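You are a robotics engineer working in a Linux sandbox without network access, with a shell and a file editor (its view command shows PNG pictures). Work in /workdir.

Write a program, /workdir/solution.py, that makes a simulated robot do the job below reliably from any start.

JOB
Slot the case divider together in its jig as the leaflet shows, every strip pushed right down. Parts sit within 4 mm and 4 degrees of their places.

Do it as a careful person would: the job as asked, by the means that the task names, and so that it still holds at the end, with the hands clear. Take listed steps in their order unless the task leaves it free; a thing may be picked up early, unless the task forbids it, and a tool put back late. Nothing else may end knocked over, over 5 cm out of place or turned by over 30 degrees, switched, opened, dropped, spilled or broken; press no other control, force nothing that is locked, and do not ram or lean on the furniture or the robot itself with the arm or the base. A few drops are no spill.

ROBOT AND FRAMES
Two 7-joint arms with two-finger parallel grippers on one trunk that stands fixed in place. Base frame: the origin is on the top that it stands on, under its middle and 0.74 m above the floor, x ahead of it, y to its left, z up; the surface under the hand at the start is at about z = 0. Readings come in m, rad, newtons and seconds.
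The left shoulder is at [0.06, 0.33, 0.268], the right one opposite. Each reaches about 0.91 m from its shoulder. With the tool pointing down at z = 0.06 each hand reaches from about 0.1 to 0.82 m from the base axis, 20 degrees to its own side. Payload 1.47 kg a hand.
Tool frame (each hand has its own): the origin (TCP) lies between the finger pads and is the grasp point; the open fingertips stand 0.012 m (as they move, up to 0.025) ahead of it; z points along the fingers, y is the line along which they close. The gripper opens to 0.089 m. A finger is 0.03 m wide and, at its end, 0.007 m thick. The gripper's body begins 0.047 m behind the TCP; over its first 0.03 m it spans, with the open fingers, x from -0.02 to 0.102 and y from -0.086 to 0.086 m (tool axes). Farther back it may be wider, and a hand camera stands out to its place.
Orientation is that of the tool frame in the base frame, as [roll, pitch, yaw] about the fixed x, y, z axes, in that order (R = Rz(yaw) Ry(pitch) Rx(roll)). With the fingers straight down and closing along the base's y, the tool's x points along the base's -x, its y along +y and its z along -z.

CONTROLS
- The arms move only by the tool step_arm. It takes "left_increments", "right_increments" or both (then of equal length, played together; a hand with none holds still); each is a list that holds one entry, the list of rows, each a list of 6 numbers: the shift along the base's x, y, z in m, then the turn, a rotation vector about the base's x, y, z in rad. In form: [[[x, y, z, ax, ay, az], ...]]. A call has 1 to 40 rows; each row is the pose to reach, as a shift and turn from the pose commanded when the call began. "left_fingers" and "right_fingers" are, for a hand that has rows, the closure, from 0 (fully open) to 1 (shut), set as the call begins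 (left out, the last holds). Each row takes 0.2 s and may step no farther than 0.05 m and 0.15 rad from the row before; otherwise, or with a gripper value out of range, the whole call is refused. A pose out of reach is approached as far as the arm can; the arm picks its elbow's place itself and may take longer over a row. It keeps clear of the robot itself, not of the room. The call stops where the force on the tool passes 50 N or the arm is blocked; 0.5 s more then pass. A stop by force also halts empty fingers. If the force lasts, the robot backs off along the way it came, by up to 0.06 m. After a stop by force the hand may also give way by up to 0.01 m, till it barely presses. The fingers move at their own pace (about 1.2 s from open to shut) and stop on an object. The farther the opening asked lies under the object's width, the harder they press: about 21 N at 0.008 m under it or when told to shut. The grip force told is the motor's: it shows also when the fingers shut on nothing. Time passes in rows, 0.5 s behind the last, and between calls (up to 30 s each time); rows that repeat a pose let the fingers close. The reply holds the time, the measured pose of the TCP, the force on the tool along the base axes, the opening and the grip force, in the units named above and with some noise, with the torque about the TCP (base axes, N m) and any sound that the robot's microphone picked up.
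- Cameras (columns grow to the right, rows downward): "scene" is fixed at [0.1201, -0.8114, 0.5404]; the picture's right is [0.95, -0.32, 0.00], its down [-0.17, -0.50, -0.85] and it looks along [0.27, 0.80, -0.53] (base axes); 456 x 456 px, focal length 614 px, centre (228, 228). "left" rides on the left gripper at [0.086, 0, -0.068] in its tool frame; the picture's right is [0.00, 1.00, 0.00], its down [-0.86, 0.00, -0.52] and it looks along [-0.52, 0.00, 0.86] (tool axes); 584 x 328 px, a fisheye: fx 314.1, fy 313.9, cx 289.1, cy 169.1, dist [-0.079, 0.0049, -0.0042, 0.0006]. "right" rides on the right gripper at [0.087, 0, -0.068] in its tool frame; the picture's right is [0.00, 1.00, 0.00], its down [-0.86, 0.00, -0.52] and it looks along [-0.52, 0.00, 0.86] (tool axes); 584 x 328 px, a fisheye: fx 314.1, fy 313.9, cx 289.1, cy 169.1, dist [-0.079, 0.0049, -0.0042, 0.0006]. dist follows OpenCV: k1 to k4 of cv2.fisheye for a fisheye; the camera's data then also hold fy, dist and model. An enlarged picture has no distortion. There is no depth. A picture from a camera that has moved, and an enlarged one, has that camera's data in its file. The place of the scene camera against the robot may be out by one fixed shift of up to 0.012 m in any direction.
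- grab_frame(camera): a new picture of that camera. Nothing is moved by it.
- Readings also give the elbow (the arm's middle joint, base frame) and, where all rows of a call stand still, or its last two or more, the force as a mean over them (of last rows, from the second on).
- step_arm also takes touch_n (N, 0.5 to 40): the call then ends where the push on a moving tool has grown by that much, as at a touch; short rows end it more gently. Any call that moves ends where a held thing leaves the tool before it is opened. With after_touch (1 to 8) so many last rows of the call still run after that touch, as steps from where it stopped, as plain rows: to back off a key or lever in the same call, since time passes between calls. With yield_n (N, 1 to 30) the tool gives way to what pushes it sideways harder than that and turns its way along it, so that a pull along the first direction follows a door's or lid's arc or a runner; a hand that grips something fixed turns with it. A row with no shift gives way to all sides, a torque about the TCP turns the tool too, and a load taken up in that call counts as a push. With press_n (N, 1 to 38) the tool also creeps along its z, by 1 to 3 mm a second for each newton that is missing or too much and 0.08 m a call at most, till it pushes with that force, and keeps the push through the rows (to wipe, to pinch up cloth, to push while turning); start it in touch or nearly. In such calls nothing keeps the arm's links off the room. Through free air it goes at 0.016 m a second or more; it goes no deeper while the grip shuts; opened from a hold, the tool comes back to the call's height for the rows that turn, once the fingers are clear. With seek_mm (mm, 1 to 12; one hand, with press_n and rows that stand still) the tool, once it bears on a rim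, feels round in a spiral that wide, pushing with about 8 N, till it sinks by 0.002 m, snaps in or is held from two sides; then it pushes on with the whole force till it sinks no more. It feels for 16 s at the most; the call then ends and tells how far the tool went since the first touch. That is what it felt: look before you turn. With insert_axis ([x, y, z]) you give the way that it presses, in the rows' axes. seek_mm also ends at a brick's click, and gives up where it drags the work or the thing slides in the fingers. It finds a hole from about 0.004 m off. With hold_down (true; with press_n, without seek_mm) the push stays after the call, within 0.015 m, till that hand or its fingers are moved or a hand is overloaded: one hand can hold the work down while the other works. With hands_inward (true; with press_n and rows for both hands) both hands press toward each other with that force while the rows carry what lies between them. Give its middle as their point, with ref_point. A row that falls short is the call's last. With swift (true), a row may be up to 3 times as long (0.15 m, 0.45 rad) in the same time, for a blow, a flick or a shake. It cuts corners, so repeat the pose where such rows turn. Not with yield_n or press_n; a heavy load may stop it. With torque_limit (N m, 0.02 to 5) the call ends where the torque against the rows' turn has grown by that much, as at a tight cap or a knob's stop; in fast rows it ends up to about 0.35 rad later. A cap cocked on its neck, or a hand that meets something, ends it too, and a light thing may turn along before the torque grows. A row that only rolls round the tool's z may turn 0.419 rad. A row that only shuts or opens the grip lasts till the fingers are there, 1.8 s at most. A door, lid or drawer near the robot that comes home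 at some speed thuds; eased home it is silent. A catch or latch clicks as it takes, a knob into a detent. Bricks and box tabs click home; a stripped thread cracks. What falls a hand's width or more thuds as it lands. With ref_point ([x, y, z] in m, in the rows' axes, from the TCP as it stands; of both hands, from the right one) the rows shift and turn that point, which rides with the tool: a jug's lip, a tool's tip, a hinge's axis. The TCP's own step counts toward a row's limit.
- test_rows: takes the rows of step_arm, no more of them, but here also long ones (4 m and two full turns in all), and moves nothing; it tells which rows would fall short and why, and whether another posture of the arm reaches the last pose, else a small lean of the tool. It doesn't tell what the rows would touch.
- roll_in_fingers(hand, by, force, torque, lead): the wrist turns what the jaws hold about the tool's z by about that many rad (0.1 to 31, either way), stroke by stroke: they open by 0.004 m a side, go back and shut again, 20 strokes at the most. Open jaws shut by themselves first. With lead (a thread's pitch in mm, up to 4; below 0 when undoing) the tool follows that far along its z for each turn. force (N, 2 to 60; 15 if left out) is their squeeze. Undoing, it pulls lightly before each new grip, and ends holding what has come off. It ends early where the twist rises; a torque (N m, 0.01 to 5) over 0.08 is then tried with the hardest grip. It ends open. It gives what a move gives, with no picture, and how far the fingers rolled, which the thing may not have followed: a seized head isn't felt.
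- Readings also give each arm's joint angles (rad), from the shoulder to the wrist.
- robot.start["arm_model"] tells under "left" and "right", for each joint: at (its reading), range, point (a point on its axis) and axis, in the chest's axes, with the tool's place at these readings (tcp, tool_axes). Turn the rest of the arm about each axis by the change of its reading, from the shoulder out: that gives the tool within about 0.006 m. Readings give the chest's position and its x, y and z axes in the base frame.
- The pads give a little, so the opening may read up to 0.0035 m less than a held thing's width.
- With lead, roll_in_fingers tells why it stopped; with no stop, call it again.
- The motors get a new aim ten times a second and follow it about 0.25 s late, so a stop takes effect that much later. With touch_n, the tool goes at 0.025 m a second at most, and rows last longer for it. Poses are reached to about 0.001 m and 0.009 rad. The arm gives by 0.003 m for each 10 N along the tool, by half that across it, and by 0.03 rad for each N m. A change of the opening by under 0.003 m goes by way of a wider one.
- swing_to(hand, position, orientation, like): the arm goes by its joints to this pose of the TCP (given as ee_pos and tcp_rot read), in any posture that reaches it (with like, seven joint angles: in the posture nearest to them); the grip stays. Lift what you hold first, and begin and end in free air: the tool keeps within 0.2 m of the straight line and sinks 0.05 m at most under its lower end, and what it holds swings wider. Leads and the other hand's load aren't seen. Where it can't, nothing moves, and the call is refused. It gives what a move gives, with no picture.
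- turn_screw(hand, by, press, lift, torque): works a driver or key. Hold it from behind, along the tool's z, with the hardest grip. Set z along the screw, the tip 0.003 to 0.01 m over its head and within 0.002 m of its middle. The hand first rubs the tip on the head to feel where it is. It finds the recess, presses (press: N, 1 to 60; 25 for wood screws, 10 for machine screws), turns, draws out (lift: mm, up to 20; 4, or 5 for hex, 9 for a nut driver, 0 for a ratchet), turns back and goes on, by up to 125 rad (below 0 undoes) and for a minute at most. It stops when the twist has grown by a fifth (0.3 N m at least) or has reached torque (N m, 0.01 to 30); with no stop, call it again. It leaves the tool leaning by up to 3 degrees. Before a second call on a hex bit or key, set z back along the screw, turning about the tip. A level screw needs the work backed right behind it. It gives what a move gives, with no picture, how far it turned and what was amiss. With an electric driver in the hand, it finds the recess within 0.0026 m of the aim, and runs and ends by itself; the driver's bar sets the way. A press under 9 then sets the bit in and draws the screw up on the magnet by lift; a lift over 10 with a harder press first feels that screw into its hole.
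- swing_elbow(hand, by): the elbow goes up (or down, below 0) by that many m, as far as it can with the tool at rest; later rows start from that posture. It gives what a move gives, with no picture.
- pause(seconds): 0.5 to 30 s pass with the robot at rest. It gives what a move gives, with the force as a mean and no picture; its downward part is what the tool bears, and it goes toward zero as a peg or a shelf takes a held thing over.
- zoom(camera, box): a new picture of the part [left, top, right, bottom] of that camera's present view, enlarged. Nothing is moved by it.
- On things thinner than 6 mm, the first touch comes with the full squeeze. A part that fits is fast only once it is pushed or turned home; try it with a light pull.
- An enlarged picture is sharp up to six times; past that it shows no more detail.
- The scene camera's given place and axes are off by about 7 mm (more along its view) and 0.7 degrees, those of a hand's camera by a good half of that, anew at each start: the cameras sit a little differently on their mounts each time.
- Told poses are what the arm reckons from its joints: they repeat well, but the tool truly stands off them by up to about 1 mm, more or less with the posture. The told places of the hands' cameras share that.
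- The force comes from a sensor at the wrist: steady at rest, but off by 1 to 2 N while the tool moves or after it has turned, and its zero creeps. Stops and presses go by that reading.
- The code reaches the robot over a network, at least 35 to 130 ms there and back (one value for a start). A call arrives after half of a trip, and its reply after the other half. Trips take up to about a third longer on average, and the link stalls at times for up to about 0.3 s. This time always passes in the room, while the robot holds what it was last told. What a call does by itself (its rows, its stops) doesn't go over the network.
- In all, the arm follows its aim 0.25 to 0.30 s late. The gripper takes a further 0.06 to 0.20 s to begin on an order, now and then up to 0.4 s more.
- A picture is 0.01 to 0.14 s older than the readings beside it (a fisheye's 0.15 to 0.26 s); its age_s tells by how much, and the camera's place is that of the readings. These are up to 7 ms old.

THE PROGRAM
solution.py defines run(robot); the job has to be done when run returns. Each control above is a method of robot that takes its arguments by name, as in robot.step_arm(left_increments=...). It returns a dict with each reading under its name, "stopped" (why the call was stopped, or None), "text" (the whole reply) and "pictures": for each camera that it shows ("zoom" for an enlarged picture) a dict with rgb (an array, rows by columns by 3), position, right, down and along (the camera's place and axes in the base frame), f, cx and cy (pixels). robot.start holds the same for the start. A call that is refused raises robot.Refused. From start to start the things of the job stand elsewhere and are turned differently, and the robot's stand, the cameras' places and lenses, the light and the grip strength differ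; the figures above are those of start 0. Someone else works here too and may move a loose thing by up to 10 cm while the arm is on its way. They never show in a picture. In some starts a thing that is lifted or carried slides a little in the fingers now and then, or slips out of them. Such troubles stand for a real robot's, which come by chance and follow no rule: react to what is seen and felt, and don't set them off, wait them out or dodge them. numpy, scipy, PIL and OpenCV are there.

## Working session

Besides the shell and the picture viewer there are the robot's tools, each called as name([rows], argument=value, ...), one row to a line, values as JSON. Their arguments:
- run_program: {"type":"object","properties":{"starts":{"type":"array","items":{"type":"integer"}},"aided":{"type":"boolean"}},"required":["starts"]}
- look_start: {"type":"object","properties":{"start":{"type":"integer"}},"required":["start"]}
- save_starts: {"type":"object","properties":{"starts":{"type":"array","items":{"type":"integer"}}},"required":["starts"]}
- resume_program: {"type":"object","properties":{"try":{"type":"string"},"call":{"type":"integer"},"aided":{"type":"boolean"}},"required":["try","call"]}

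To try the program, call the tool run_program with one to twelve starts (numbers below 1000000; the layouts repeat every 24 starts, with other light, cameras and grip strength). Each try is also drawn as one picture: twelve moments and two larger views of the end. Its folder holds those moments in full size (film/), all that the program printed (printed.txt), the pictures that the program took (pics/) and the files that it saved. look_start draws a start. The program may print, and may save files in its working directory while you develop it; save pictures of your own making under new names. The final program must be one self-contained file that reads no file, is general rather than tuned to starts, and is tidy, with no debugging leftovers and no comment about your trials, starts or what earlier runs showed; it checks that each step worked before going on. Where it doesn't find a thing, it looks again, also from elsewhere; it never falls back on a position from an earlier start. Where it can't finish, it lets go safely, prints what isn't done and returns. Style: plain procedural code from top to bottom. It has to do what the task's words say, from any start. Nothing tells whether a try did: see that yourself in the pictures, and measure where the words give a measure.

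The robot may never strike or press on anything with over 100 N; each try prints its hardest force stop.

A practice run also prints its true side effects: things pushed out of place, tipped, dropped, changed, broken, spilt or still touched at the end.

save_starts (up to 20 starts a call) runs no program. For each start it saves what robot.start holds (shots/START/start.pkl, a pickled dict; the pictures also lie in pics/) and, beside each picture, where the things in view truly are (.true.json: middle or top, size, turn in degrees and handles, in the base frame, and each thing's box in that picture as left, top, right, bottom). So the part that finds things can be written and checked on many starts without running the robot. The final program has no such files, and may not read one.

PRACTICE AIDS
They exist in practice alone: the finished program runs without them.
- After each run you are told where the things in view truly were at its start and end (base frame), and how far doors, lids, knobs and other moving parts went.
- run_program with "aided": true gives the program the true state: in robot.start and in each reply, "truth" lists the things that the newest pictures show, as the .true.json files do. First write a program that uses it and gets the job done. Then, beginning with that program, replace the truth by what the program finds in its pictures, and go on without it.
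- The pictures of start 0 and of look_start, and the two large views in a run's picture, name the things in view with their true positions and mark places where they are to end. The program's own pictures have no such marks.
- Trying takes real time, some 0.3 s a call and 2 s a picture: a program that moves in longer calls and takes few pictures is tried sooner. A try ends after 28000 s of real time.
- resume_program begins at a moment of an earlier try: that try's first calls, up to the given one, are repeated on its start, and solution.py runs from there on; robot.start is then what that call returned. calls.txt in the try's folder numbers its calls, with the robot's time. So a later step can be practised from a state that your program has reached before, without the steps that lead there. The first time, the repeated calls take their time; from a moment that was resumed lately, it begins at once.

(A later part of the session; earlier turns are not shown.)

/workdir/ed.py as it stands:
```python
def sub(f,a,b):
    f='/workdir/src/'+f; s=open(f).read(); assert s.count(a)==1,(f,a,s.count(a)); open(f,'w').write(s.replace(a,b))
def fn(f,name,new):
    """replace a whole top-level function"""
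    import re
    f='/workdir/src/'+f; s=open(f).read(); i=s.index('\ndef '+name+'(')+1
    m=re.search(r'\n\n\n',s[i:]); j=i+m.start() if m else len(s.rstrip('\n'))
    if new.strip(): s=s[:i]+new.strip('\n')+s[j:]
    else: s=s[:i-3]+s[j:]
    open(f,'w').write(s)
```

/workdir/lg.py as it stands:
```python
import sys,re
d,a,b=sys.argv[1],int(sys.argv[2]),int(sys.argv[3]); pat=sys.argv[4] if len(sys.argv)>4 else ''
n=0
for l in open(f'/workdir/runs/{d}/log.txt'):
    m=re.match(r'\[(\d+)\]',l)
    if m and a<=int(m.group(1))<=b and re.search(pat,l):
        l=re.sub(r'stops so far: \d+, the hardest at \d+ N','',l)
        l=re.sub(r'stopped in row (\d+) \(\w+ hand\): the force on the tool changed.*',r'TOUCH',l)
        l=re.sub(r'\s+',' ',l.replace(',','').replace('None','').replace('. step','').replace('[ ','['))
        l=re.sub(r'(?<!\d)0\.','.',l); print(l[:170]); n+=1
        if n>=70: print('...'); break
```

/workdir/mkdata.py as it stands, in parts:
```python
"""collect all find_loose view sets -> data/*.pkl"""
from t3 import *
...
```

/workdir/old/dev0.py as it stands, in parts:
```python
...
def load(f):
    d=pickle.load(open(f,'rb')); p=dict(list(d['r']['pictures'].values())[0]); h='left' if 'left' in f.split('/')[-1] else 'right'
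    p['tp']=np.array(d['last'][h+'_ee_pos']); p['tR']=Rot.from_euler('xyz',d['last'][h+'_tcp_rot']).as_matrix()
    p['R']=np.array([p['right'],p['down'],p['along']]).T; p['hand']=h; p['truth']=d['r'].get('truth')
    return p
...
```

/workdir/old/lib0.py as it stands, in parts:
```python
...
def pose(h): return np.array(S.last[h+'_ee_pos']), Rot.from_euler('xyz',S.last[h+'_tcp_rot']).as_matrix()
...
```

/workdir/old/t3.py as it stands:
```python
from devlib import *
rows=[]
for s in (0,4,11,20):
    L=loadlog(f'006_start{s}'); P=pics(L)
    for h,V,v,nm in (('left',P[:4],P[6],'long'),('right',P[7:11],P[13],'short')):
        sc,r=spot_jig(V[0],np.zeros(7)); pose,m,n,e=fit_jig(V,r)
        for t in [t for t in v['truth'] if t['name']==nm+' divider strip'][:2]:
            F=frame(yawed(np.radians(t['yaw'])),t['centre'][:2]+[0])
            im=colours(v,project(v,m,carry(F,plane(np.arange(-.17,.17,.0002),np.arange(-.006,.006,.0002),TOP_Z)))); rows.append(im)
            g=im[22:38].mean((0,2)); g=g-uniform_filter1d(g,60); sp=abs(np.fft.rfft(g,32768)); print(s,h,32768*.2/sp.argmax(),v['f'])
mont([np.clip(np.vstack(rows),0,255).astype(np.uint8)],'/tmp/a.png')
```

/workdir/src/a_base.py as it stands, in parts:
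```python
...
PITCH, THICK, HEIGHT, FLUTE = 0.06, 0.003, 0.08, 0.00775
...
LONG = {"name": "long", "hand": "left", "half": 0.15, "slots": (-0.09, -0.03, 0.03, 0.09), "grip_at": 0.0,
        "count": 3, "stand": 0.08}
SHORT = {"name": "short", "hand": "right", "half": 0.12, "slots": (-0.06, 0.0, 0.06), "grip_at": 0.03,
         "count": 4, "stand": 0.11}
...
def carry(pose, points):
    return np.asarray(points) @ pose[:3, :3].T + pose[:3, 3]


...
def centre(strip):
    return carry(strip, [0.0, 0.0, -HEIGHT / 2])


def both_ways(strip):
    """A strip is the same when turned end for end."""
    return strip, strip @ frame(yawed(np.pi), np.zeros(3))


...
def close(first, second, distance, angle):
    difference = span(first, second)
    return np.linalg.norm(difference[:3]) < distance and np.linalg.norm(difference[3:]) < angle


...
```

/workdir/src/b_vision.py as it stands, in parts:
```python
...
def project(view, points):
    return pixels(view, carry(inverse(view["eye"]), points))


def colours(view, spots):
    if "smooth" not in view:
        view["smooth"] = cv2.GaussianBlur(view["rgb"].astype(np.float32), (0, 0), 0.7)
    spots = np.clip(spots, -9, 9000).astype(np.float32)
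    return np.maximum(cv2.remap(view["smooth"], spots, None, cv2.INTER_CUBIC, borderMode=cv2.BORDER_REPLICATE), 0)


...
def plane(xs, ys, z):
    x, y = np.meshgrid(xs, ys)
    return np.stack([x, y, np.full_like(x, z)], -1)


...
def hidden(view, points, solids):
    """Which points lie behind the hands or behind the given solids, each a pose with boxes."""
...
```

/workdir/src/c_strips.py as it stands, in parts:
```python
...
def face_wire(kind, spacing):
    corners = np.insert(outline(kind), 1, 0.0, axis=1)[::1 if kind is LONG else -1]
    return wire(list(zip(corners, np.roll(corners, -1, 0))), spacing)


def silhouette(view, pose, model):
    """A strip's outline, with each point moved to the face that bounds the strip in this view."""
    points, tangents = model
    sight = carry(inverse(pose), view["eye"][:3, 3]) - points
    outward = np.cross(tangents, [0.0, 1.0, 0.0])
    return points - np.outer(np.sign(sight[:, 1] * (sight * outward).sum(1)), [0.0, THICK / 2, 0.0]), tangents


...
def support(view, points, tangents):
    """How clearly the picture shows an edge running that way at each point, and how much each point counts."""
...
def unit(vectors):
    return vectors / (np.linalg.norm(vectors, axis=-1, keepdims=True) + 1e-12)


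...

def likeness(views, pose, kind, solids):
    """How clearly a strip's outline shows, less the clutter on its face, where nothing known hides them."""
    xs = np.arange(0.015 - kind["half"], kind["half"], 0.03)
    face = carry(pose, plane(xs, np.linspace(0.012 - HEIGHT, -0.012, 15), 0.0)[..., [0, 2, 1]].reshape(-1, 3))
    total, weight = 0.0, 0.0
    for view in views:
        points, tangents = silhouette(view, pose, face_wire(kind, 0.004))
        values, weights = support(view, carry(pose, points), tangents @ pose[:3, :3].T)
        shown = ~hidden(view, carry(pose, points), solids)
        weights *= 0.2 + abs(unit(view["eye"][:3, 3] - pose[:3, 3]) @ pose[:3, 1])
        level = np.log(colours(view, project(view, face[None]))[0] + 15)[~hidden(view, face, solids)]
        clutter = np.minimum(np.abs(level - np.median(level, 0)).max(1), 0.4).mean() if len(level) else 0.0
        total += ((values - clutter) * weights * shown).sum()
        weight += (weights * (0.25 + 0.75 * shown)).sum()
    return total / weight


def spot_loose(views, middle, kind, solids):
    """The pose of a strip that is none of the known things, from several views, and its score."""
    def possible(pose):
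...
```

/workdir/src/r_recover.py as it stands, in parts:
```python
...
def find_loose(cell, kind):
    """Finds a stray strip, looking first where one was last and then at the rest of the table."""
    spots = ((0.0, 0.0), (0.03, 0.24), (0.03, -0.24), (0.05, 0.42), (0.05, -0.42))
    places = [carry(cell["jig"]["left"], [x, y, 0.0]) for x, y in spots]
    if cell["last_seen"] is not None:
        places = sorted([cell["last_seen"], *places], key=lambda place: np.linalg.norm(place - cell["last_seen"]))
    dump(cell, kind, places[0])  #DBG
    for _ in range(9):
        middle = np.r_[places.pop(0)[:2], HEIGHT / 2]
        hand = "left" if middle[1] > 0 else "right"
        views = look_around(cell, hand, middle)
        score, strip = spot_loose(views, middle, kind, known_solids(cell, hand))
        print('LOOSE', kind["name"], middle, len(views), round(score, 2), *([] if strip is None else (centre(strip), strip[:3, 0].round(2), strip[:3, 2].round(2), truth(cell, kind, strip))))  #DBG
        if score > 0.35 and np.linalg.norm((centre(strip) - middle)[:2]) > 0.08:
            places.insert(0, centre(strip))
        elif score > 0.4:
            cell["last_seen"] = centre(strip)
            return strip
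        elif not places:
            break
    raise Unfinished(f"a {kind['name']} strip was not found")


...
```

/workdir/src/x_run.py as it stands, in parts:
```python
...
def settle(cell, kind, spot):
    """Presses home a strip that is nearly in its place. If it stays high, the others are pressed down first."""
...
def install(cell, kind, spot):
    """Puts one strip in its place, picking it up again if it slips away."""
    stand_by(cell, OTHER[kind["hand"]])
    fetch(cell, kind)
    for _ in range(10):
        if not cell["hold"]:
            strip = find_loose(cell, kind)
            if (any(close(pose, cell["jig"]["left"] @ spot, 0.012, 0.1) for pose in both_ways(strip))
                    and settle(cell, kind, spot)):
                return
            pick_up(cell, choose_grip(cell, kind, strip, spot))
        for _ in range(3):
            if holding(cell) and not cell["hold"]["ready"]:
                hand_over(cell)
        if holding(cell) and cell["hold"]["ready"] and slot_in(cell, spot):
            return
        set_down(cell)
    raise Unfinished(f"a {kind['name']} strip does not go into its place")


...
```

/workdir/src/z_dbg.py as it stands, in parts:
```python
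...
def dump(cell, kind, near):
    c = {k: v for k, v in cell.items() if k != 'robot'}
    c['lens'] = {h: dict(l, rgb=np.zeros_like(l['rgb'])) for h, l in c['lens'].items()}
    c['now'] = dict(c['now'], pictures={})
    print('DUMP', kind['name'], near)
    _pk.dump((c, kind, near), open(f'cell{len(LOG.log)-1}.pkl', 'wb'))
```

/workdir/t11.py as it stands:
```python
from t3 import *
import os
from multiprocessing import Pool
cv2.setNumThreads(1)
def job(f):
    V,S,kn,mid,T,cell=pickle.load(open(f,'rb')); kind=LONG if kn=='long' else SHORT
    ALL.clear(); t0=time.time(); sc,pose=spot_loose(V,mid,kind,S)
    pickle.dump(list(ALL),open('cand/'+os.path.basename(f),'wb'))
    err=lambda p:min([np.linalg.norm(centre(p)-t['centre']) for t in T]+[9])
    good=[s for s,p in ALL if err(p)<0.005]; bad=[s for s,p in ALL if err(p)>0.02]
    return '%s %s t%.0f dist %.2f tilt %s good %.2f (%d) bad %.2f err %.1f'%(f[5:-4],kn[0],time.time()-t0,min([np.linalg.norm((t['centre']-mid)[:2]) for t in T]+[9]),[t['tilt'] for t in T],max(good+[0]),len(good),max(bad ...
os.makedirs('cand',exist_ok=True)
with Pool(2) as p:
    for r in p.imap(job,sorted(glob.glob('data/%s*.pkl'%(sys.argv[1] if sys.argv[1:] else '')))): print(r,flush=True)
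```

```bash
cd /workdir && python3 lg.py 029_start9 300 325 'step|MEAS|PRESS|HOME|INJ|DUMP'; python3 mkdata.py $(ls runs | grep ^029); ls data | wc -l; export OMP_NUM_THREADS=1; timeout 3000 python3 t11.py 029 > t11b.txt 2>&1;  sed 's/_start/s/' t11b.txt | awk '{g=$(NF-5);b=$(NF-2); if (g<0.5||b>0.33) print}'
```

```text
[303] r 620.0 [.3928 -.0254 .3375] F [-.4 -.5 .4] T [.07 -.04 -.01] gap .0887 
[315] r 652.4 [.5497 .0172 .3381] F [-.2 -.5 .3] T [.09 -.02 .0] gap .0887 
138
Still running in the background as job /tmp/bash_jobs.1000/6c272e3dfb07 (pid 5697).
```

```bash
cd /workdir && tail -n +4 /tmp/bash_jobs.1000/6c272e3dfb07/stdout; python3 lg.py 029_start9 280 330 'MEAS|PRESS|HOME|INJ|DUMP|LOOSE'
```

```text
029s10_300 l t21 dist 0.04 tilt [90] good 0.59 (3) bad 0.35 err 1.1
029s15_250 s t17 dist 0.06 tilt [0] good 0.49 (3) bad 0.28 err 0.7
029s15_304 s t16 dist 0.02 tilt [0] good 0.49 (9) bad 0.28 err 1.3
029s21_382 s t17 dist 0.08 tilt [0] good 0.45 (5) bad 0.27 err 0.7
029s21_394 s t17 dist 0.00 tilt [0] good 0.45 (3) bad 0.27 err 1.3
029s21_57 l t21 dist 0.08 tilt [82] good 0.58 (6) bad 0.38 err 1.5
029s21_69 l t20 dist 0.00 tilt [82] good 0.57 (6) bad 0.34 err 1.1
029s3_168 s t17 dist 0.10 tilt [0] good 0.47 (2) bad 0.29 err 1.3
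029s3_180 s t16 dist 0.00 tilt [0] good 0.49 (3) bad 0.28 err 1.0
029s3_284 s t17 dist 0.01 tilt [20] good 0.62 (3) bad 0.34 err 0.8
029s9_189 s t15 dist 0.00 tilt [0] good 0.47 (3) bad 0.34 err 0.6
029s9_301 s t16 dist 0.00 tilt [0] good 0.37 (8) bad 0.42 err 162.2
029s9_313 s t18 dist 0.16 tilt [0] good 0.00 (0) bad 0.39 err 185.2
029s9_325 s t19 dist 0.09 tilt [0] good 0.39 (2) bad 0.34 err 1.2
029s9_337 s t19 dist 0.00 tilt [0] good 0.37 (2) bad 0.33 err 0.9
029s9_349 s t17 dist 0.16 tilt [0] good 0.39 (2) bad 0.32 err 1.1
029s9_361 s t19 dist 0.00 tilt [0] good 0.38 (4) bad 0.41 err 160.0
029s9_373 s t20 dist 0.16 tilt [0] good 0.00 (0) bad 0.41 err 177.8
029s9_395 s t19 dist 0.18 tilt [0] good 0.31 (2) bad 0.32 err 194.5
029s9_407 s t19 dist 0.09 tilt [0] good 0.39 (2) bad 0.40 err 162.6
029s9_419 s t20 dist 0.16 tilt [0] good 0.00 (0) bad 0.43 err 181.5
029s9_441 s t19 dist 0.18 tilt [0] good 0.00 (0) bad 0.38 err 181.4
029s9_453 s t19 dist 0.09 tilt [0] good 0.39 (4) bad 0.40 err 163.1
029s9_465 s t19 dist 0.16 tilt [0] good 0.00 (0) bad 0.40 err 177.6
029s9_477 s t17 dist 0.16 tilt [0] good 0.00 (0) bad 0.33 err 164.5
029s9_489 s t16 dist 0.33 tilt [0] good 0.00 (0) bad 0.19 err 238.8
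029s9_501 s t15 dist 0.34 tilt [0] good 0.00 (0) bad 0.18 err 94.7
029s9_513 s t15 dist 0.51 tilt [0] good 0.00 (0) bad 0.19 err 722.4
[285] MEASURE .8801369863013698 [-.0021 . .0001 -. .0075 . ] 
[286] INJECT 6 .0 .012 
[288] DUMP short [.3602 -.1401 .1621] 
[301] LOOSE short [.3602 -.1401 .04 ] 5 .42 [.517 -.0982 .05 ] [.01 1. .06] [-.4 -.05 .92] 
[313] LOOSE short [.517 -.0982 .04 ] 5 .39 [.5369 -.0844 .0584] [-.04 -.99 -.1 ] [.05 -.1 .99] 
[325] LOOSE short [.3608 -.0516 .04 ] 5 .39 [.359 -.1394 .0514] [1. -.01 -. ] [. -.01 1. ] 
```

```bash
cd /workdir && cat > t14.py <<'E'
from t3 import *
import os
from multiprocessing import Pool
cv2.setNumThreads(1)
def feats(views,pose,kind,solids):
    xs = np.arange(0.015 - kind["half"], kind["half"], 0.03)
    face = carry(pose, plane(xs, np.linspace(0.012 - HEIGHT, -0.012, 15), 0.0)[..., [0, 2, 1]].reshape(-1, 3))
    out=[]
    for view in views:
        points, tangents = silhouette(view, pose, face_wire(kind, 0.004))
        values, weights = support(view, carry(pose, points), tangents @ pose[:3, :3].T)
        shown = ~hidden(view, carry(pose, points), solids)
        weights *= 0.2 + abs(unit(view["eye"][:3, 3] - pose[:3, 3]) @ pose[:3, 1])
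        level = np.log(colours(view, project(view, face[None]))[0] + 15)[~hidden(view, face, solids)]
        clutter = np.minimum(np.abs(level - np.median(level, 0)).max(1), 0.4).mean() if len(level) else 0.0
        out.append([values,weights,shown,np.full(len(values),clutter)])
    return np.array(out,np.float32).swapaxes(0,1)
def job(f):
    V,S,kn,mid,T,cell=pickle.load(open(f,'rb')); kind=LONG if kn=='long' else SHORT
    C=pickle.load(open('cand/'+os.path.basename(f),'rb'))
    err=lambda p:min([np.linalg.norm(centre(p)-t['centre'])+0.1*(abs(t['tilt']-np.degrees(np.arccos(p[2,2])))>10) for t in T]+[9])
    return f[5:-4],kn,min([np.linalg.norm((t['centre']-mid)[:2]) for t in T]+[9]),[(s,err(p),p,feats(V,p,kind,S)) for s,p in C if s>0.1]
with Pool(2) as p: pickle.dump(p.map(job,sorted(glob.glob('data/*.pkl'))),open('feats.pkl','wb'))
E
OMP_NUM_THREADS=1 python3 t14.py; cat > t15.py <<'E'
from t3 import *
D=pickle.load(open('feats.pkl','rb'))
W={k['name']:face_wire(k,0.004) for k in (LONG,SHORT)}
def grp(kn):
    p,t=W[kn]; half=np.abs(p[:,0]).max()
    along=np.abs(t[:,0])>0.9; end=np.abs(p[:,0])>half-1e-6
    return dict(along=along,end=end,slot=~along&~end,cross=~along,top=along&(p[:,2]>-.04),bot=along&(p[:,2]<-.04),all=along|True,e1=end&(p[:,0]>0),e2=end&(p[:,0]<0))
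G={k:grp(k) for k in W}
def part(F,m,h=0.25,c=1):
    v,w,s,cl=F[:,:,m]
    return max(0,((v-c*cl)*w*s).sum()/(w*(h+(1-h)*s)).sum())
def ev(name,f):
    g=[];b=[];marg=[];flip=[]
    for n,kn,dist,C in D:
        sc=[(f(F,G[kn]),e,p) for s,e,p,F in C]
        bb=max([s for s,e,p in sc if e>0.02]+[0]); b.append(bb)
        if dist<0.085:
            gg,_,pp=max([x for x in sc if x[1]<0.005],key=lambda x:x[0]); g.append(gg); marg.append(gg-bb)
    print(name,'good',np.sort(g)[[0,2,5,10,40]].round(2),'bad',np.sort(b)[::-1][[0,2,5,10,40]].round(2),'margin',np.sort(marg)[[0,2,5,10]].round(2))
    far=[max([f(F,G[kn]) for s,e,p,F in C if 0.02<e<0.1 or e>0.12]+[0]) for n,kn,dist,C in D]; print('     far',np.sort(far)[::-1][[0,2,5,10,40]].round(2))
for h in (0.25,0.1):
  ev(f'all {h}',lambda F,g:part(F,g['all'],h))
  ev(f'geo2 {h}',lambda F,g:np.sqrt(part(F,g['along'],h)*part(F,g['cross'],h)))
  ev(f'geo3 {h}',lambda F,g:np.cbrt(part(F,g['along'],h)*part(F,g['end'],h)*part(F,g['slot'],h)))
  ev(f'geo3b {h}',lambda F,g:np.cbrt(part(F,g['all'],h)*part(F,g['e1'],h)*part(F,g['e2'],h)))
  ev(f'geo2c {h}',lambda F,g:np.sqrt(part(F,g['all'],h)*part(F,g['end'],h)))
E
python3 t15.py
```

```text
all 0.25 good [0.37 0.38 0.4  0.44 0.53] bad [0.51 0.51 0.49 0.48 0.43] margin [-0.04  0.02  0.07  0.09]
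     far [0.43 0.41 0.4  0.36 0.3 ]
geo2 0.25 good [0.34 0.35 0.39 0.42 0.52] bad [0.47 0.45 0.44 0.43 0.38] margin [0.01 0.01 0.1  0.13]
     far [0.37 0.34 0.28 0.26 0.21]
geo3 0.25 good [0.31 0.32 0.38 0.4  0.52] bad [0.48 0.44 0.41 0.38 0.31] margin [0.   0.01 0.14 0.17]
     far [0.24 0.23 0.22 0.2  0.14]
geo3b 0.25 good [0.33 0.34 0.4  0.42 0.5 ] bad [0.61 0.59 0.59 0.57 0.52] margin [0.   0.01 0.02 0.03]
     far [0.32 0.28 0.23 0.21 0.13]
geo2c 0.25 good [0.34 0.35 0.4  0.43 0.5 ] bad [0.58 0.57 0.56 0.54 0.5 ] margin [0.01 0.01 0.04 0.04]
     far [0.34 0.31 0.31 0.27 0.2 ]
all 0.1 good [0.38 0.39 0.42 0.45 0.54] bad [0.52 0.51 0.49 0.48 0.44] margin [-0.03  0.02  0.07  0.09]
     far [0.43 0.43 0.41 0.4  0.33]
geo2 0.1 good [0.35 0.36 0.41 0.43 0.53] bad [0.48 0.47 0.44 0.43 0.39] margin [0.01 0.01 0.08 0.11]
     far [0.37 0.35 0.34 0.31 0.23]
geo3 0.1 good [0.33 0.34 0.39 0.42 0.53] bad [0.48 0.45 0.42 0.39 0.31] margin [0.   0.01 0.15 0.17]
     far [0.32 0.24 0.22 0.21 0.15]
geo3b 0.1 good [0.33 0.35 0.4  0.42 0.5 ] bad [0.61 0.59 0.59 0.57 0.52] margin [0.   0.01 0.02 0.03]
     far [0.32 0.3  0.26 0.22 0.14]
geo2c 0.1 good [0.35 0.36 0.4  0.43 0.51] bad [0.58 0.57 0.56 0.54 0.5 ] margin [0.01 0.01 0.04 0.05]
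     far [0.39 0.36 0.35 0.31 0.21]
```

```bash
cd /workdir && python3 - <<'E'
from ed import *
fn('c_strips.py','likeness','''
def likeness(views, pose, kind, solids):
    """How clearly a strip's long edges, ends and slots all show, less the clutter on its face, where not hidden."""
    xs = np.arange(0.015 - kind["half"], kind["half"], 0.03)
    face = carry(pose, plane(xs, np.linspace(0.012 - HEIGHT, -0.012, 15), 0.0)[..., [0, 2, 1]].reshape(-1, 3))
    model = face_wire(kind, 0.004)
    edges, ends = np.abs(model[1][:, 0]) > 0.9, np.isclose(np.abs(model[0][:, 0]), kind["half"])
    parts, total, weight = np.array([edges, ends, ~edges & ~ends]), 0.0, 0.0
    for view in views:
        points, tangents = silhouette(view, pose, model)
        values, weights = support(view, carry(pose, points), tangents @ pose[:3, :3].T)
        shown = ~hidden(view, carry(pose, points), solids)
        weights *= 0.2 + abs(unit(view["eye"][:3, 3] - pose[:3, 3]) @ pose[:3, 1])
        level = np.log(colours(view, project(view, face[None]))[0] + 15)[~hidden(view, face, solids)]
        clutter = np.minimum(np.abs(level - np.median(level, 0)).max(1), 0.4).mean() if len(level) else 0.0
        total += parts @ ((values - clutter) * weights * shown)
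        weight += parts @ (weights * (0.25 + 0.75 * shown))
    return np.cbrt(np.maximum(total / weight, 0).prod())
''')
R='r_recover.py'
sub(R,'score > 0.35 and','score > 0.23 and'); sub(R,'elif score > 0.4:','elif score > 0.28:')
sub('x_run.py','''            if (any(close(pose, cell["jig"]["left"] @ spot, 0.012, 0.1) for pose in both_ways(strip))
                    and settle(cell, kind, spot)):
''','''            off = np.linalg.norm(centre(strip) - centre(cell["jig"]["left"] @ spot))
            if off < 0.012 and (kind is SHORT or strip[2, 2] > 0.99) and settle(cell, kind, spot):
''')
E
(echo; echo 'SEED, WHICH, COUNT = 2, [0,1,2,3,4,5,6], 5'; cat drop.py) > d1.py; ./build.sh d1.py
```

```text
1418 solution.py
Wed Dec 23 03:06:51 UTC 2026
```

run_program(starts=[14,16,17,18,19,20,22,23], aided=true)

```text
start 14: the program ran to its end; ended at 1071 s after 486 calls; force stops 0; side effects: none; picture: runs/030_start14/film.png
truly, at the start (base frame, m): long divider strip middle [0.366, 0.265, 0.052], turned 15.0 degrees; long divider strip middle [0.378, 0.221, 0.052], turned 15.0 degrees; long divider strip middle [0.389, 0.178, 0.052], turned 15.0 degrees; short divider strip middle [0.342, -0.28, 0.052], turned -7.0 degrees; short divider strip middle [0.336, -0.325, 0.052], turned -7.0 degrees; short divider strip middle [0.331, -0.369, 0.052], turned -7.0 degrees; short divider strip middle [0.326, -0.414, 0.052], turned -7.0 degrees; leaflet middle [0.63, -0.154, 0.133], turned -88.0 degrees; short strip stand middle [0.334, -0.347, 0.018], turned -97.0 degrees; long strip stand middle [0.378, 0.221, 0.018], turned -75.0 degrees
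truly, at the end (base frame, m): long divider strip middle [0.25, -0.051, 0.052], turned -90.0 degrees; long divider strip middle [0.31, -0.051, 0.052], turned -90.0 degrees; long divider strip middle [0.37, -0.051, 0.052], turned -90.0 degrees; short divider strip middle [0.31, 0.039, 0.052], turned 0.0 degrees; short divider strip middle [0.31, -0.02, 0.052], turned 0.0 degrees; short divider strip middle [0.31, -0.08, 0.052], turned 0.0 degrees; short divider strip middle [0.311, -0.14, 0.052], turned 0.0 degrees; short strip stand middle [0.335, -0.344, 0.018], turned -96.0 degrees; long strip stand middle [0.377, 0.224, 0.018], turned -76.0 degrees
Done: all strips are slotted in and pressed down.

start 16: the program ran to its end; ended at 903 s after 418 calls; force stops 0; side effects: none; picture: runs/030_start16/film.png
truly, at the start (base frame, m): long divider strip middle [0.366, 0.271, 0.052], turned -19.0 degrees; long divider strip middle [0.351, 0.228, 0.052], turned -19.0 degrees; long divider strip middle [0.336, 0.186, 0.052], turned -19.0 degrees; short divider strip middle [0.36, -0.261, 0.052], turned 5.0 degrees; short divider strip middle [0.364, -0.306, 0.052], turned 5.0 degrees; short divider strip middle [0.368, -0.35, 0.052], turned 5.0 degrees; short divider strip middle [0.372, -0.395, 0.052], turned 5.0 degrees; short strip stand middle [0.366, -0.328, 0.018], turned -85.0 degrees; leaflet middle [0.607, -0.063, 0.133], turned -87.0 degrees; long strip stand middle [0.351, 0.228, 0.018], turned -109.0 degrees
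truly, at the end (base frame, m): long divider strip middle [0.2, -0.049, 0.052], turned -90.0 degrees; long divider strip middle [0.259, -0.049, 0.052], turned -90.0 degrees; long divider strip middle [0.319, -0.049, 0.052], turned -90.0 degrees; short divider strip middle [0.26, 0.04, 0.052], turned 0.0 degrees; short divider strip middle [0.26, -0.02, 0.052], turned 0.0 degrees; short divider strip middle [0.26, -0.08, 0.052], turned 0.0 degrees; short divider strip middle [0.26, -0.139, 0.052], turned 0.0 degrees; short strip stand middle [0.366, -0.326, 0.018], turned -85.0 degrees; long strip stand middle [0.352, 0.23, 0.018], turned -109.0 degrees
Done: all strips are slotted in and pressed down.

start 17: the program ran to its end; ended at 979 s after 442 calls; force stops 0; side effects: none; picture: runs/030_start17/film.png
truly, at the start (base frame, m): long divider strip middle [0.429, 0.293, 0.052], turned -25.0 degrees; long divider strip middle [0.41, 0.252, 0.052], turned -25.0 degrees; long divider strip middle [0.391, 0.211, 0.052], turned -25.0 degrees; short divider strip middle [0.437, -0.302, 0.052], turned 9.0 degrees; short divider strip middle [0.445, -0.346, 0.052], turned 9.0 degrees; short divider strip middle [0.452, -0.391, 0.052], turned 9.0 degrees; short divider strip middle [0.459, -0.435, 0.052], turned 9.0 degrees; long strip stand middle [0.41, 0.252, 0.018], turned -115.0 degrees; leaflet middle [0.698, -0.068, 0.133], turned -90.0 degrees; short strip stand middle [0.448, -0.368, 0.018], turned -81.0 degrees
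truly, at the end (base frame, m): long divider strip middle [0.3, -0.049, 0.052], turned 90.0 degrees; long divider strip middle [0.36, -0.049, 0.052], turned 90.0 degrees; long divider strip middle [0.42, -0.049, 0.052], turned 90.0 degrees; short divider strip middle [0.36, 0.04, 0.052], turned 0.0 degrees; short divider strip middle [0.36, -0.019, 0.052], turned 0.0 degrees; short divider strip middle [0.36, -0.08, 0.052], turned 0.0 degrees; short divider strip middle [0.36, -0.14, 0.052], turned 0.0 degrees; short strip stand middle [0.449, -0.37, 0.018], turned -80.0 degrees; long strip stand middle [0.41, 0.253, 0.018], turned -115.0 degrees
Done: all strips are slotted in and pressed down.

start 18: the program ran to its end; ended at 1242 s after 598 calls; force stops 0; side effects: none; picture: runs/030_start18/film.png
truly, at the start (base frame, m): long divider strip middle [0.378, 0.298, 0.052], turned 10.0 degrees; long divider strip middle [0.386, 0.254, 0.052], turned 10.0 degrees; long divider strip middle [0.394, 0.21, 0.052], turned 10.0 degrees; short divider strip middle [0.33, -0.276, 0.052], turned 1.0 degrees; short divider strip middle [0.33, -0.321, 0.052], turned 1.0 degrees; short divider strip middle [0.331, -0.366, 0.052], turned 1.0 degrees; short divider strip middle [0.331, -0.411, 0.052], turned 1.0 degrees; short strip stand middle [0.331, -0.344, 0.018], turned -89.0 degrees; leaflet middle [0.569, -0.064, 0.133], turned -91.0 degrees; long strip stand middle [0.386, 0.254, 0.018], turned -80.0 degrees
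truly, at the end (base frame, m): long divider strip middle [0.2, -0.051, 0.052], turned -90.0 degrees; long divider strip middle [0.259, -0.051, 0.052], turned -90.0 degrees; long divider strip middle [0.291, -0.057, 0.065], turned -90.0 degrees; short divider strip middle [0.248, 0.039, 0.118], turned 0.0 degrees; short divider strip middle [0.33, -0.321, 0.052], turned 1.0 degrees; short divider strip middle [0.331, -0.366, 0.052], turned 1.0 degrees; short divider strip middle [0.331, -0.411, 0.052], turned 1.0 degrees; short strip stand middle [0.331, -0.344, 0.018], turned -89.0 degrees; long strip stand middle [0.386, 0.252, 0.018], turned -80.0 degrees
Not done, with 3 of 7 strips put in: a short strip does not go into its place

start 19: the program ran to its end; ended at 919 s after 412 calls; force stops 0; side effects: none; picture: runs/030_start19/film.png
truly, at the start (base frame, m): long divider strip middle [0.424, 0.246, 0.052], turned 2.0 degrees; long divider strip middle [0.426, 0.201, 0.052], turned 2.0 degrees; long divider strip middle [0.428, 0.156, 0.052], turned 2.0 degrees; short divider strip middle [0.31, -0.269, 0.052], turned -1.0 degrees; short divider strip middle [0.31, -0.314, 0.052], turned -1.0 degrees; short divider strip middle [0.309, -0.359, 0.052], turned -1.0 degrees; short divider strip middle [0.308, -0.404, 0.052], turned -1.0 degrees; long strip stand middle [0.426, 0.201, 0.018], turned -88.0 degrees; short strip stand middle [0.309, -0.337, 0.018], turned -91.0 degrees; leaflet middle [0.678, -0.171, 0.133], turned -94.0 degrees
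truly, at the end (base frame, m): long divider strip middle [0.3, -0.05, 0.052], turned -90.0 degrees; long divider strip middle [0.36, -0.05, 0.052], turned 90.0 degrees; long divider strip middle [0.42, -0.049, 0.052], turned 90.0 degrees; short divider strip middle [0.36, 0.04, 0.052], turned 0.0 degrees; short divider strip middle [0.36, -0.02, 0.052], turned 0.0 degrees; short divider strip middle [0.36, -0.08, 0.052], turned 0.0 degrees; short divider strip middle [0.361, -0.14, 0.052], turned 0.0 degrees; short strip stand middle [0.309, -0.338, 0.018], turned -91.0 degrees; long strip stand middle [0.426, 0.203, 0.018], turned -87.0 degrees
Done: all strips are slotted in and pressed down.

start 20: the program ran to its end; ended at 1055 s after 466 calls; force stops 0; side effects: none; picture: runs/030_start20/film.png
truly, at the start (base frame, m): long divider strip middle [0.452, 0.299, 0.052], turned 0.0 degrees; long divider strip middle [0.452, 0.254, 0.052], turned 0.0 degrees; long divider strip middle [0.452, 0.209, 0.052], turned 0.0 degrees; short divider strip middle [0.306, -0.322, 0.052], turned -2.0 degrees; short divider strip middle [0.304, -0.367, 0.052], turned -2.0 degrees; short divider strip middle [0.302, -0.412, 0.052], turned -2.0 degrees; short divider strip middle [0.301, -0.457, 0.052], turned -2.0 degrees; long strip stand middle [0.452, 0.254, 0.018], turned -90.0 degrees; short strip stand middle [0.303, -0.389, 0.018], turned -92.0 degrees; leaflet middle [0.648, -0.167, 0.133], turned -80.0 degrees
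truly, at the end (base frame, m): long divider strip middle [0.3, -0.049, 0.052], turned 90.0 degrees; long divider strip middle [0.36, -0.049, 0.052], turned -90.0 degrees; long divider strip middle [0.42, -0.049, 0.052], turned -90.0 degrees; short divider strip middle [0.36, 0.04, 0.052], turned 0.0 degrees; short divider strip middle [0.36, -0.02, 0.052], turned 0.0 degrees; short divider strip middle [0.36, -0.08, 0.052], turned 0.0 degrees; short divider strip middle [0.36, -0.14, 0.052], turned 0.0 degrees; short strip stand middle [0.304, -0.389, 0.018], turned -92.0 degrees; long strip stand middle [0.452, 0.256, 0.018], turned -90.0 degrees
Done: all strips are slotted in and pressed down.

start 22: the program ran to its end; ended at 1310 s after 569 calls; force stops 0; side effects: none; picture: runs/030_start22/film.png
truly, at the start (base frame, m): long divider strip middle [0.359, 0.282, 0.052], turned 13.0 degrees; long divider strip middle [0.369, 0.238, 0.052], turned 13.0 degrees; long divider strip middle [0.379, 0.194, 0.052], turned 13.0 degrees; short divider strip middle [0.391, -0.318, 0.052], turned -23.0 degrees; short divider strip middle [0.374, -0.36, 0.052], turned -23.0 degrees; short divider strip middle [0.357, -0.401, 0.052], turned -23.0 degrees; short divider strip middle [0.339, -0.443, 0.052], turned -23.0 degrees; short strip stand middle [0.365, -0.38, 0.018], turned -113.0 degrees; long strip stand middle [0.369, 0.238, 0.018], turned -77.0 degrees; leaflet middle [0.681, -0.035, 0.133], turned -88.0 degrees
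truly, at the end (base frame, m): long divider strip middle [0.3, -0.049, 0.052], turned -90.0 degrees; long divider strip middle [0.36, -0.05, 0.052], turned -90.0 degrees; long divider strip middle [0.42, -0.05, 0.052], turned 90.0 degrees; short divider strip middle [0.36, 0.04, 0.052], turned 0.0 degrees; short divider strip middle [0.36, -0.02, 0.052], turned 0.0 degrees; short divider strip middle [0.36, -0.08, 0.052], turned 180.0 degrees; short divider strip middle [0.361, -0.14, 0.052], turned 0.0 degrees; short strip stand middle [0.366, -0.38, 0.018], turned -113.0 degrees; long strip stand middle [0.368, 0.241, 0.018], turned -76.0 degrees
Done: all strips are slotted in and pressed down.

start 23: the program ran to its end; ended at 1283 s after 551 calls; force stops 0; side effects: none; picture: runs/030_start23/film.png
truly, at the start (base frame, m): long divider strip middle [0.277, 0.289, 0.052], turned 19.0 degrees; long divider strip middle [0.291, 0.246, 0.052], turned 19.0 degrees; long divider strip middle [0.306, 0.204, 0.052], turned 19.0 degrees; short divider strip middle [0.383, -0.327, 0.052], turned 18.0 degrees; short divider strip middle [0.397, -0.369, 0.052], turned 18.0 degrees; short divider strip middle [0.412, -0.412, 0.052], turned 18.0 degrees; short divider strip middle [0.426, -0.455, 0.052], turned 18.0 degrees; short strip stand middle [0.405, -0.391, 0.018], turned -72.0 degrees; long strip stand middle [0.291, 0.246, 0.018], turned -71.0 degrees; leaflet middle [0.694, 0.016, 0.133], turned -95.0 degrees
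truly, at the end (base frame, m): long divider strip middle [0.3, -0.049, 0.052], turned -90.0 degrees; long divider strip middle [0.36, -0.049, 0.052], turned -90.0 degrees; long divider strip middle [0.42, -0.05, 0.052], turned 90.0 degrees; short divider strip middle [0.36, 0.04, 0.052], turned 0.0 degrees; short divider strip middle [0.36, -0.02, 0.052], turned 0.0 degrees; short divider strip middle [0.36, -0.08, 0.052], turned 0.0 degrees; short divider strip middle [0.359, -0.14, 0.052], turned 0.0 degrees; short strip stand middle [0.401, -0.383, 0.018], turned -75.0 degrees; long strip stand middle [0.29, 0.248, 0.018], turned -71.0 degrees
Done: all strips are slotted in and pressed down.
```

```bash
cd /workdir && cat > sm.sh <<'E'
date; for d in $(ls runs | grep ^$1); do echo $d inj $(grep -c INJECT runs/$d/log.txt) dumps $(grep -c DUMP runs/$d/log.txt) plans $(grep -c PLAN runs/$d/log.txt) ho $(grep -c HANDOVER runs/$d/log.txt) meas $(grep -c MEASURE runs/$d/log.txt); python3 lg.py $d 0 9999 'leant|REFUSED|HANDOVER F|left the tool|out of reach|passed|blocked' | sed 's/F \[.*gap/gap/' | cut -c1-140 | head -6; done
E
bash sm.sh 030
```

```text
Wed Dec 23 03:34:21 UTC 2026
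030_start14 inj 7 dumps 8 plans 8 ho 1 meas 7
[40] l 71.4 [.3913 .1777 .1904] gap .0 stopped in row 7 (left hand): the held thing left the tool; the commanded pose is now the measure
030_start16 inj 5 dumps 5 plans 5 ho 1 meas 8
030_start17 inj 6 dumps 6 plans 6 ho 3 meas 9
030_start18 inj 3 dumps 10 plans 10 ho 0 meas 35
030_start19 inj 5 dumps 6 plans 5 ho 2 meas 9
[102] r 241.0 [.4198 -.0508 .155] gap .0 stopped in row 5 (right hand): the held thing left the tool; the commanded pose is now the measure
030_start20 inj 7 dumps 7 plans 7 ho 2 meas 9
030_start22 inj 6 dumps 11 plans 11 ho 1 meas 7
[340] r 762.0 [.3777 -.236 .1951] gap .0 stopped in row 5 (right hand): the held thing left the tool; the commanded pose is now the measured
[362] r 818.5 [.3826 -.2499 .1525] gap .0 stopped in row 10 (right hand): the held thing left the tool; the commanded pose is now the measur
[388] r 880.8 [.4228 -.2725 .0376] gap .0675 stopped in row 4 (right hand): the held thing left the tool; the commanded pose is now the mea
[482] r 1104.5 [.2455 -.2086 .1792] gap .0 stopped in row 6 (right hand): the held thing left the tool; the commanded pose is now the measu
030_start23 inj 7 dumps 9 plans 9 ho 2 meas 12
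[244] l 603.0 [.3675 -.1057 .1893] gap .0029 left hand out of reach approached as far as the arm can: row 18 (row 18: the arm would meet th
[244] r 603.0 [.3416 -.2963 .3401] gap .0888 left hand out of reach approached as far as the arm can: row 18 (row 18: the arm would meet th
[250] l 617.1 [.3677 -.1056 .1884] gap .0029 left hand out of reach approached as far as the arm can: row 18 (row 18: the arm would meet th
[250] r 617.1 [.3406 -.2968 .3387] gap .0888 left hand out of reach approached as far as the arm can: row 18 (row 18: the arm would meet the
[256] l 631.1 [.3675 -.1056 .1885] gap .0029 left hand out of reach approached as far as the arm can: row 18 (row 18: the arm would meet t
[256] r 631.1 [.3415 -.296 .3388] gap .0888 left hand out of reach approached as far as the arm can: row 18 (row 18: the arm would meet th
```

```bash
cd /workdir && python3 lg.py 030_start18 0 300 'INJECT|LOOSE|PLAN|OUT|PRESS|MEASURE' | head -30; echo; python3 lg.py 030_start22 300 520 'INJECT|LOOSE|PLAN|OUT|PRESS|MEASURE';echo;  python3 lg.py 030_start23 170 310 'INJECT|LOOSE|PLAN|OUT|PRESS|MEASURE'; grep -m1 "would meet" runs/030_start23/log.txt | cut -c100-
```

```text
[46] MEASURE .8324022346368715 [-.0001 -. -.0012 . -.0066 -. ] 
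[63] PRESS [-.0006 -.0004] 
[75] MEASURE .8268156424581006 [-.0011 . -.0015 . -.0008 -. ] 
[91] PRESS [-.0007 -.0003] 
[102] INJECT 2 .0 .025 
[117] LOOSE long [.2992 .1769 .04 ] 5 .54 [.3164 .2876 .0504] [-.98 -.18 -. ] [-. . 1.] 
[129] LOOSE long [.3164 .2876 .04 ] 5 .55 [.3168 .2873 .0516] [.98 .18 -. ] [. . 1.] 
[132] PLAN 2010 0 left cost -.27 opening .018 local [. -. -.012 -. . . ] lean [-. . . .18] 
[136] OUT [-.0069 -.0069 .0388] 
[142] MEASURE .8575418994413407 [.0013 . -.0011 -. -.0008 . ] 
[159] PRESS [-.0003 -.0004] 
[171] INJECT 3 .61 .01 
[186] LOOSE short [.2761 -.0358 .04 ] 5 .44 [.2834 -.0803 .0912] [1. -. .] [-. . 1.] 
[189] PLAN 1568 0 right cost .44 opening .018 local [.09 . -.012 -. . . ] lean [-. -. -. -.] 
[193] OUT [-.0069 -.0069 .0388] 
[199] MEASURE .8595890410958904 [.0007 . .001 -. .0015 -. ] 
[206] MEASURE .8184931506849316 [.0217 -. -.0326 . -.3896 -. ] 
[215] MEASURE .773972602739726 [.0282 -. -.0176 -. -.3565 -. ] 
[221] MEASURE .8082191780821918 [.0044 -. -.0006 . -.0516 -. ] 
[239] LOOSE short [.2613 .0415 .04 ] 5 .58 [.2477 .0388 .1182] [.9 . .43] [-.43 . .9 ] 
[242] PLAN 1722 0 left cost .52 opening .018 local [.03 . -.012 -. . . ] lean [-. -.44 -. . ] 
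[246] OUT [-.0171 .0001 .0361] 
[252] MEASURE .9315068493150684 [.0007 -. -.0004 . -.0083 . ] 
[258] MEASURE .934931506849315 [-.0002 . -. . .0009 . ] 
[264] MEASURE .9383561643835616 [.0004 -. -.0005 . -.0003 . ] 
[270] MEASURE .928082191780822 [. -. -. . -.0103 . ] 
[288] LOOSE short [.2619 .0388 .04 ] 5 .57 [.2468 .0383 .118 ] [.9 . .43] [-.43 -.02 .9 ] 
[291] PLAN 1720 0 left cost .53 opening .018 local [.03 . -.012 -. . . ] lean [.02 -.44 . .01] 
[295] OUT [-.0097 . .0388] 

[304] INJECT 5 .0 .023 
[319] LOOSE short [.3575 -.1189 .04 ] 5 .46 [.3589 -.2131 .0869] [-.97 .24 .07] [.03 -.17 .99] 
[331] LOOSE short [.3589 -.2131 .04 ] 5 .47 [.3588 -.2125 .0857] [.97 -.25 -.06] [.01 -.18 .98] 
[334] PLAN 1706 0 right cost -.05 opening .018 local [.03 -. -.012 -. . -. ] lean [.18 .01 . -.25] 
[338] OUT [-.0162 -.0162 .0328] 
[354] LOOSE short [.3483 -.2235 .04 ] 5 .49 [.3555 -.2171 .0934] [.97 -.24 . ] [-.03 -.13 .99] 
[357] PLAN 1926 0 right cost -.05 opening .018 local [.03 -. -.012 -. -. . ] lean [.13 -.03 . -.25] 
[361] OUT [-. -.0229 .0328] 
[376] LOOSE short [.3545 -.239 .04 ] 5 .61 [.3608 -.2641 .0312] [-.97 .14 .22] [-.13 -.99 .07] 
[380] PLAN 128 1 right cost 3.63 opening .088 local [-.06 -.016 -.039 1.502 . . ] lean [.03 .22 . 3. ] 
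[387] OUT [.0086 -.0012 .039 ] 
[402] LOOSE short [.3623 -.2636 .04 ] 5 .67 [.3611 -.2595 .0311] [-.97 .09 .24] [-.09 -1. -. ] 
[409] PLAN 98 4 left cost 4.22 opening .050 local [.115 -.003 -.066 2.487 .176 .569] lean [-.89 -.27 -. -2.88] 
[414] OUT [. . .04] 
[432] MEASURE .8904109589041096 [-.0101 -. .0113 . .0786 . ] 
[448] PRESS [-.0007 -.0007] 
[458] INJECT 6 .62 .013 
[473] LOOSE short [.3569 -.1969 .04 ] 5 .64 [.3555 -.2345 .0318] [-.99 .11 -. ] [.07 .63 .78] 
[476] PLAN 320 0 right cost .86 opening .029 local [-.112 -.002 -.012 .3 -. . ] lean [-.38 .04 . -.11] 
[480] OUT [. . .04] 
[496] LOOSE short [.3555 -.233 .04 ] 5 .65 [.3459 -.234 .0395] [-.99 .11 .07] [.12 .64 .76] 
[499] PLAN 428 0 right cost .87 opening .029 local [-.112 -.002 -.012 .3 -. . ] lean [-.39 .11 . -.1 ] 
[503] OUT [. . .04] 
[508] INJECT 6 .14 .023 

[174] INJECT 1 .0 .014 
[189] LOOSE long [.3069 .1826 .04 ] 5 .57 [.2923 .2397 .0756] [.95 .31 -. ] [. -.01 1. ] 
[192] PLAN 2052 0 left cost -.17 opening .018 local [. . -.012 -. -. -. ] lean [.01 . . .31] 
[196] OUT [. . .04] 
[201] INJECT 1 .8 .012 
[216] LOOSE long [.3585 -.0461 .04 ] 5 .6 [.3125 .0446 .0593] [.92 .15 .36] [-.18 .98 .05] 
[228] LOOSE long [.3125 .0446 .04 ] 5 .6 [.3124 .0447 .0596] [.92 .15 .36] [-.18 .98 .06] 
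[231] PLAN 502 0 left cost 2.04 opening .033 local [.063 -.002 -.013 .295 .447 .067] lean [-1.08 .18 . -.37] 
[235] OUT [. . .04] 
[243] MEASURE .7793296089385475 [-.0009 . -.0008 -. -.0062 . ] 
[249] MEASURE .7905027932960894 [.0002 . -.0004 . .0006 -. ] 
[255] MEASURE .7737430167597765 [.0001 . -.0001 . .0012 . ] 
[261] MEASURE .7793296089385475 [-.0002 . .0001 . -.0009 . ] 
[277] LOOSE long [.3557 -.0436 .04 ] 5 .61 [.3739 -.0406 .0705] [-.09 1. .01] [.76 .06 .65] 
[280] PLAN 300 0 left cost 2.29 opening .018 local [-.145 -. -.013 -. -.45 . ] lean [-.57 .75 . -1.27] 
[284] OUT [. . .04] 
[293] MEASURE .8184357541899442 [.0003 . .0002 -. -.001 . ] 
[309] PRESS [-.001 -.0009] 
left hand out of reach, approached as far as the arm can: row 18 (row 18: the arm would meet the other arm; short by 0.006 m and 0.105 rad)
```

```bash
cd /workdir && python3 lg.py 030_start22 336 341 step; python3 lg.py 030_start22 359 362 step; python3 lg.py 030_start22 383 388 step;python3 lg.py 030_start22 478 482 step; python3 lg.py 030_start18 191 196 step; python3 lg.py 030_start23 310 600 'INJECT|LOOSE|PLAN|OUT|MEASURE'
```

```text
[336] r 751.2 [.389 -.2317 .1512] F [.3 .0 .2] T [.0 .02 .01] gap .018 
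[337] r 753.7 [.3884 -.2245 .1114] F [.0 -.1 .0] T [.01 .01 .0] gap .018 
[338] r 756.9 [.3884 -.2245 .1114] F [.0 -.4 -.1] T [.06 .02 .0] gap .0027 
[339] r 759.8 [.3786 -.2358 .1345] F [3.4 2.7 -1.7] T [.03 .0 -.22] gap .0033 TOUCH 
[340] r 762.0 [.3777 -.236 .1951] F [.1 .0 -.2] T [.01 .02 .0] gap .0 stopped in row 5 (right hand): the held thing left the tool; the commanded pose is now the measured 
[341] r 763.2 [.3776 -.236 .1949] F [-.1 .0 -.2] T [.0 -.02 -.02] gap .0201 
[359] r 810.0 [.3823 -.2329 .1605] F [-.1 .2 .2] T [-.03 -.03 .01] gap .0171 
[360] r 812.4 [.3838 -.2279 .1212] F [.3 -.1 .0] T [.01 .05 .01] gap .0171 
[361] r 815.7 [.3838 -.228 .1212] F [-.1 -.4 .1] T [.05 -.02 .0] gap .0027 
[362] r 818.5 [.3826 -.2499 .1525] F [.1 .1 -.1] T [.0 .02 .0] gap .0 stopped in row 10 (right hand): the held thing left the tool; the commanded pose is now the measured
[383] r 872.2 [.4311 -.2748 .0734] F [.2 .0 -.1] T [.01 .04 .01] gap .0885 
[384] r 874.7 [.4223 -.2731 .0337] F [.1 -.2 .1] T [.02 .01 -.01] gap .0885 
[385] r 877.2 [.4213 -.2729 .0273] F [-.4 .3 .6] T [-.06 .01 -.02] gap .0885 TOUCH 
[386] r 878.1 [.4213 -.273 .0303] F [-.7 .2 -.2] T [-.03 -.07 .01] gap .0885 
[387] r 879.5 [.4224 -.2744 .0334] F [-1.8 -3.6 7.4] T [.0 -.01 .02] gap .0699 
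[388] r 880.8 [.4228 -.2725 .0376] F [.5 .4 -.2] T [-.06 .07 .01] gap .0675 stopped in row 4 (right hand): the held thing left the tool; the commanded pose is now the mea
[478] r 1093.4 [.2479 -.1906 .0918] F [.0 -.2 .2] T [.05 -.01 .0] gap .0297 
[479] r 1095.9 [.246 -.2059 .0548] F [-.1 -.1 .0] T [.01 -.02 .01] gap .0297 
[480] r 1099.2 [.246 -.209 .0612] F [-.4 -.4 2.9] T [-.09 .04 -.03] gap .0027 
[481] r 1102.5 [.2456 -.2088 .1] F [-.2 .0 -.5] T [-.01 -.02 .01] gap .0027 
[482] r 1104.5 [.2455 -.2086 .1792] F [-.4 .0 .0] T [.01 -.04 .03] gap .0 stopped in row 6 (right hand): the held thing left the tool; the commanded pose is now the measu
[191] r 408.9 [.373 -.0813 .1592] F [.2 .1 .0] T [-.02 .03 .0] gap .0177 
[192] r 411.3 [.3734 -.081 .1197] F [-.1 .1 .0] T [-.01 -.01 .0] gap .0177 
[193] r 414.4 [.3735 -.081 .1197] F [.0 .0 .3] T [-.01 -.01 .0] gap .0029 
[194] r 417.5 [.367 -.0871 .1584] F [-.1 2.3 -1.3] T [.34 -.1 -.14] gap .0031 
[195] r 418.5 [.3665 -.0878 .1905] F [.0 -.1 -.8] T [.02 -.01 .0] gap .0029 
[320] MEASURE .8491620111731844 [-.0011 -. -.0012 . .0014 -. ] 
[350] INJECT 3 .02 .01 
[365] LOOSE short [.3595 -.2675 .04 ] 5 .61 [.3688 -.3352 .0385] [-.95 -.31 -. ] [.31 -.95 -.02] 
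[368] PLAN 116 0 right cost 3.22 opening .043 local [-.112 .004 -.067 -2.542 . . ] lean [-.9 -.3 -. .31] 
[372] OUT [-.0101 .0309 .0232] 
[390] MEASURE .9383561643835616 [.002 . .0054 -. -.0451 -. ] 
[419] INJECT 4 .65 .016 
[434] LOOSE short [.3597 -.06 .04 ] 5 .42 [.3591 -.1237 .0915] [-1. -.05 -. ] [-. -. 1.] 
[437] PLAN 1624 0 right cost .07 opening .018 local [.03 . -.012 -. . . ] lean [. -. . .05] 
[441] OUT [-.0069 .0069 .0388] 
[447] MEASURE .8904109589041096 [-.0002 -. .0015 . .0162 -. ] 
[475] MEASURE .8287671232876712 [-.003 -. .0008 . -.0066 -. ] 
[501] INJECT 6 .0 .021 
[516] LOOSE short [.3597 -.4484 .04 ] 5 .47 [.4165 -.4483 .0514] [.97 .25 -. ] [. .01 1. ] 
[519] PLAN 1718 0 right cost -.25 opening .018 local [-.03 . -.012 -. . -. ] lean [-.01 . . .26] 
[523] OUT [. . .04] 
[530] MEASURE .9315068493150684 [-.0007 -. -.0008 . .0035 -. ] 
```

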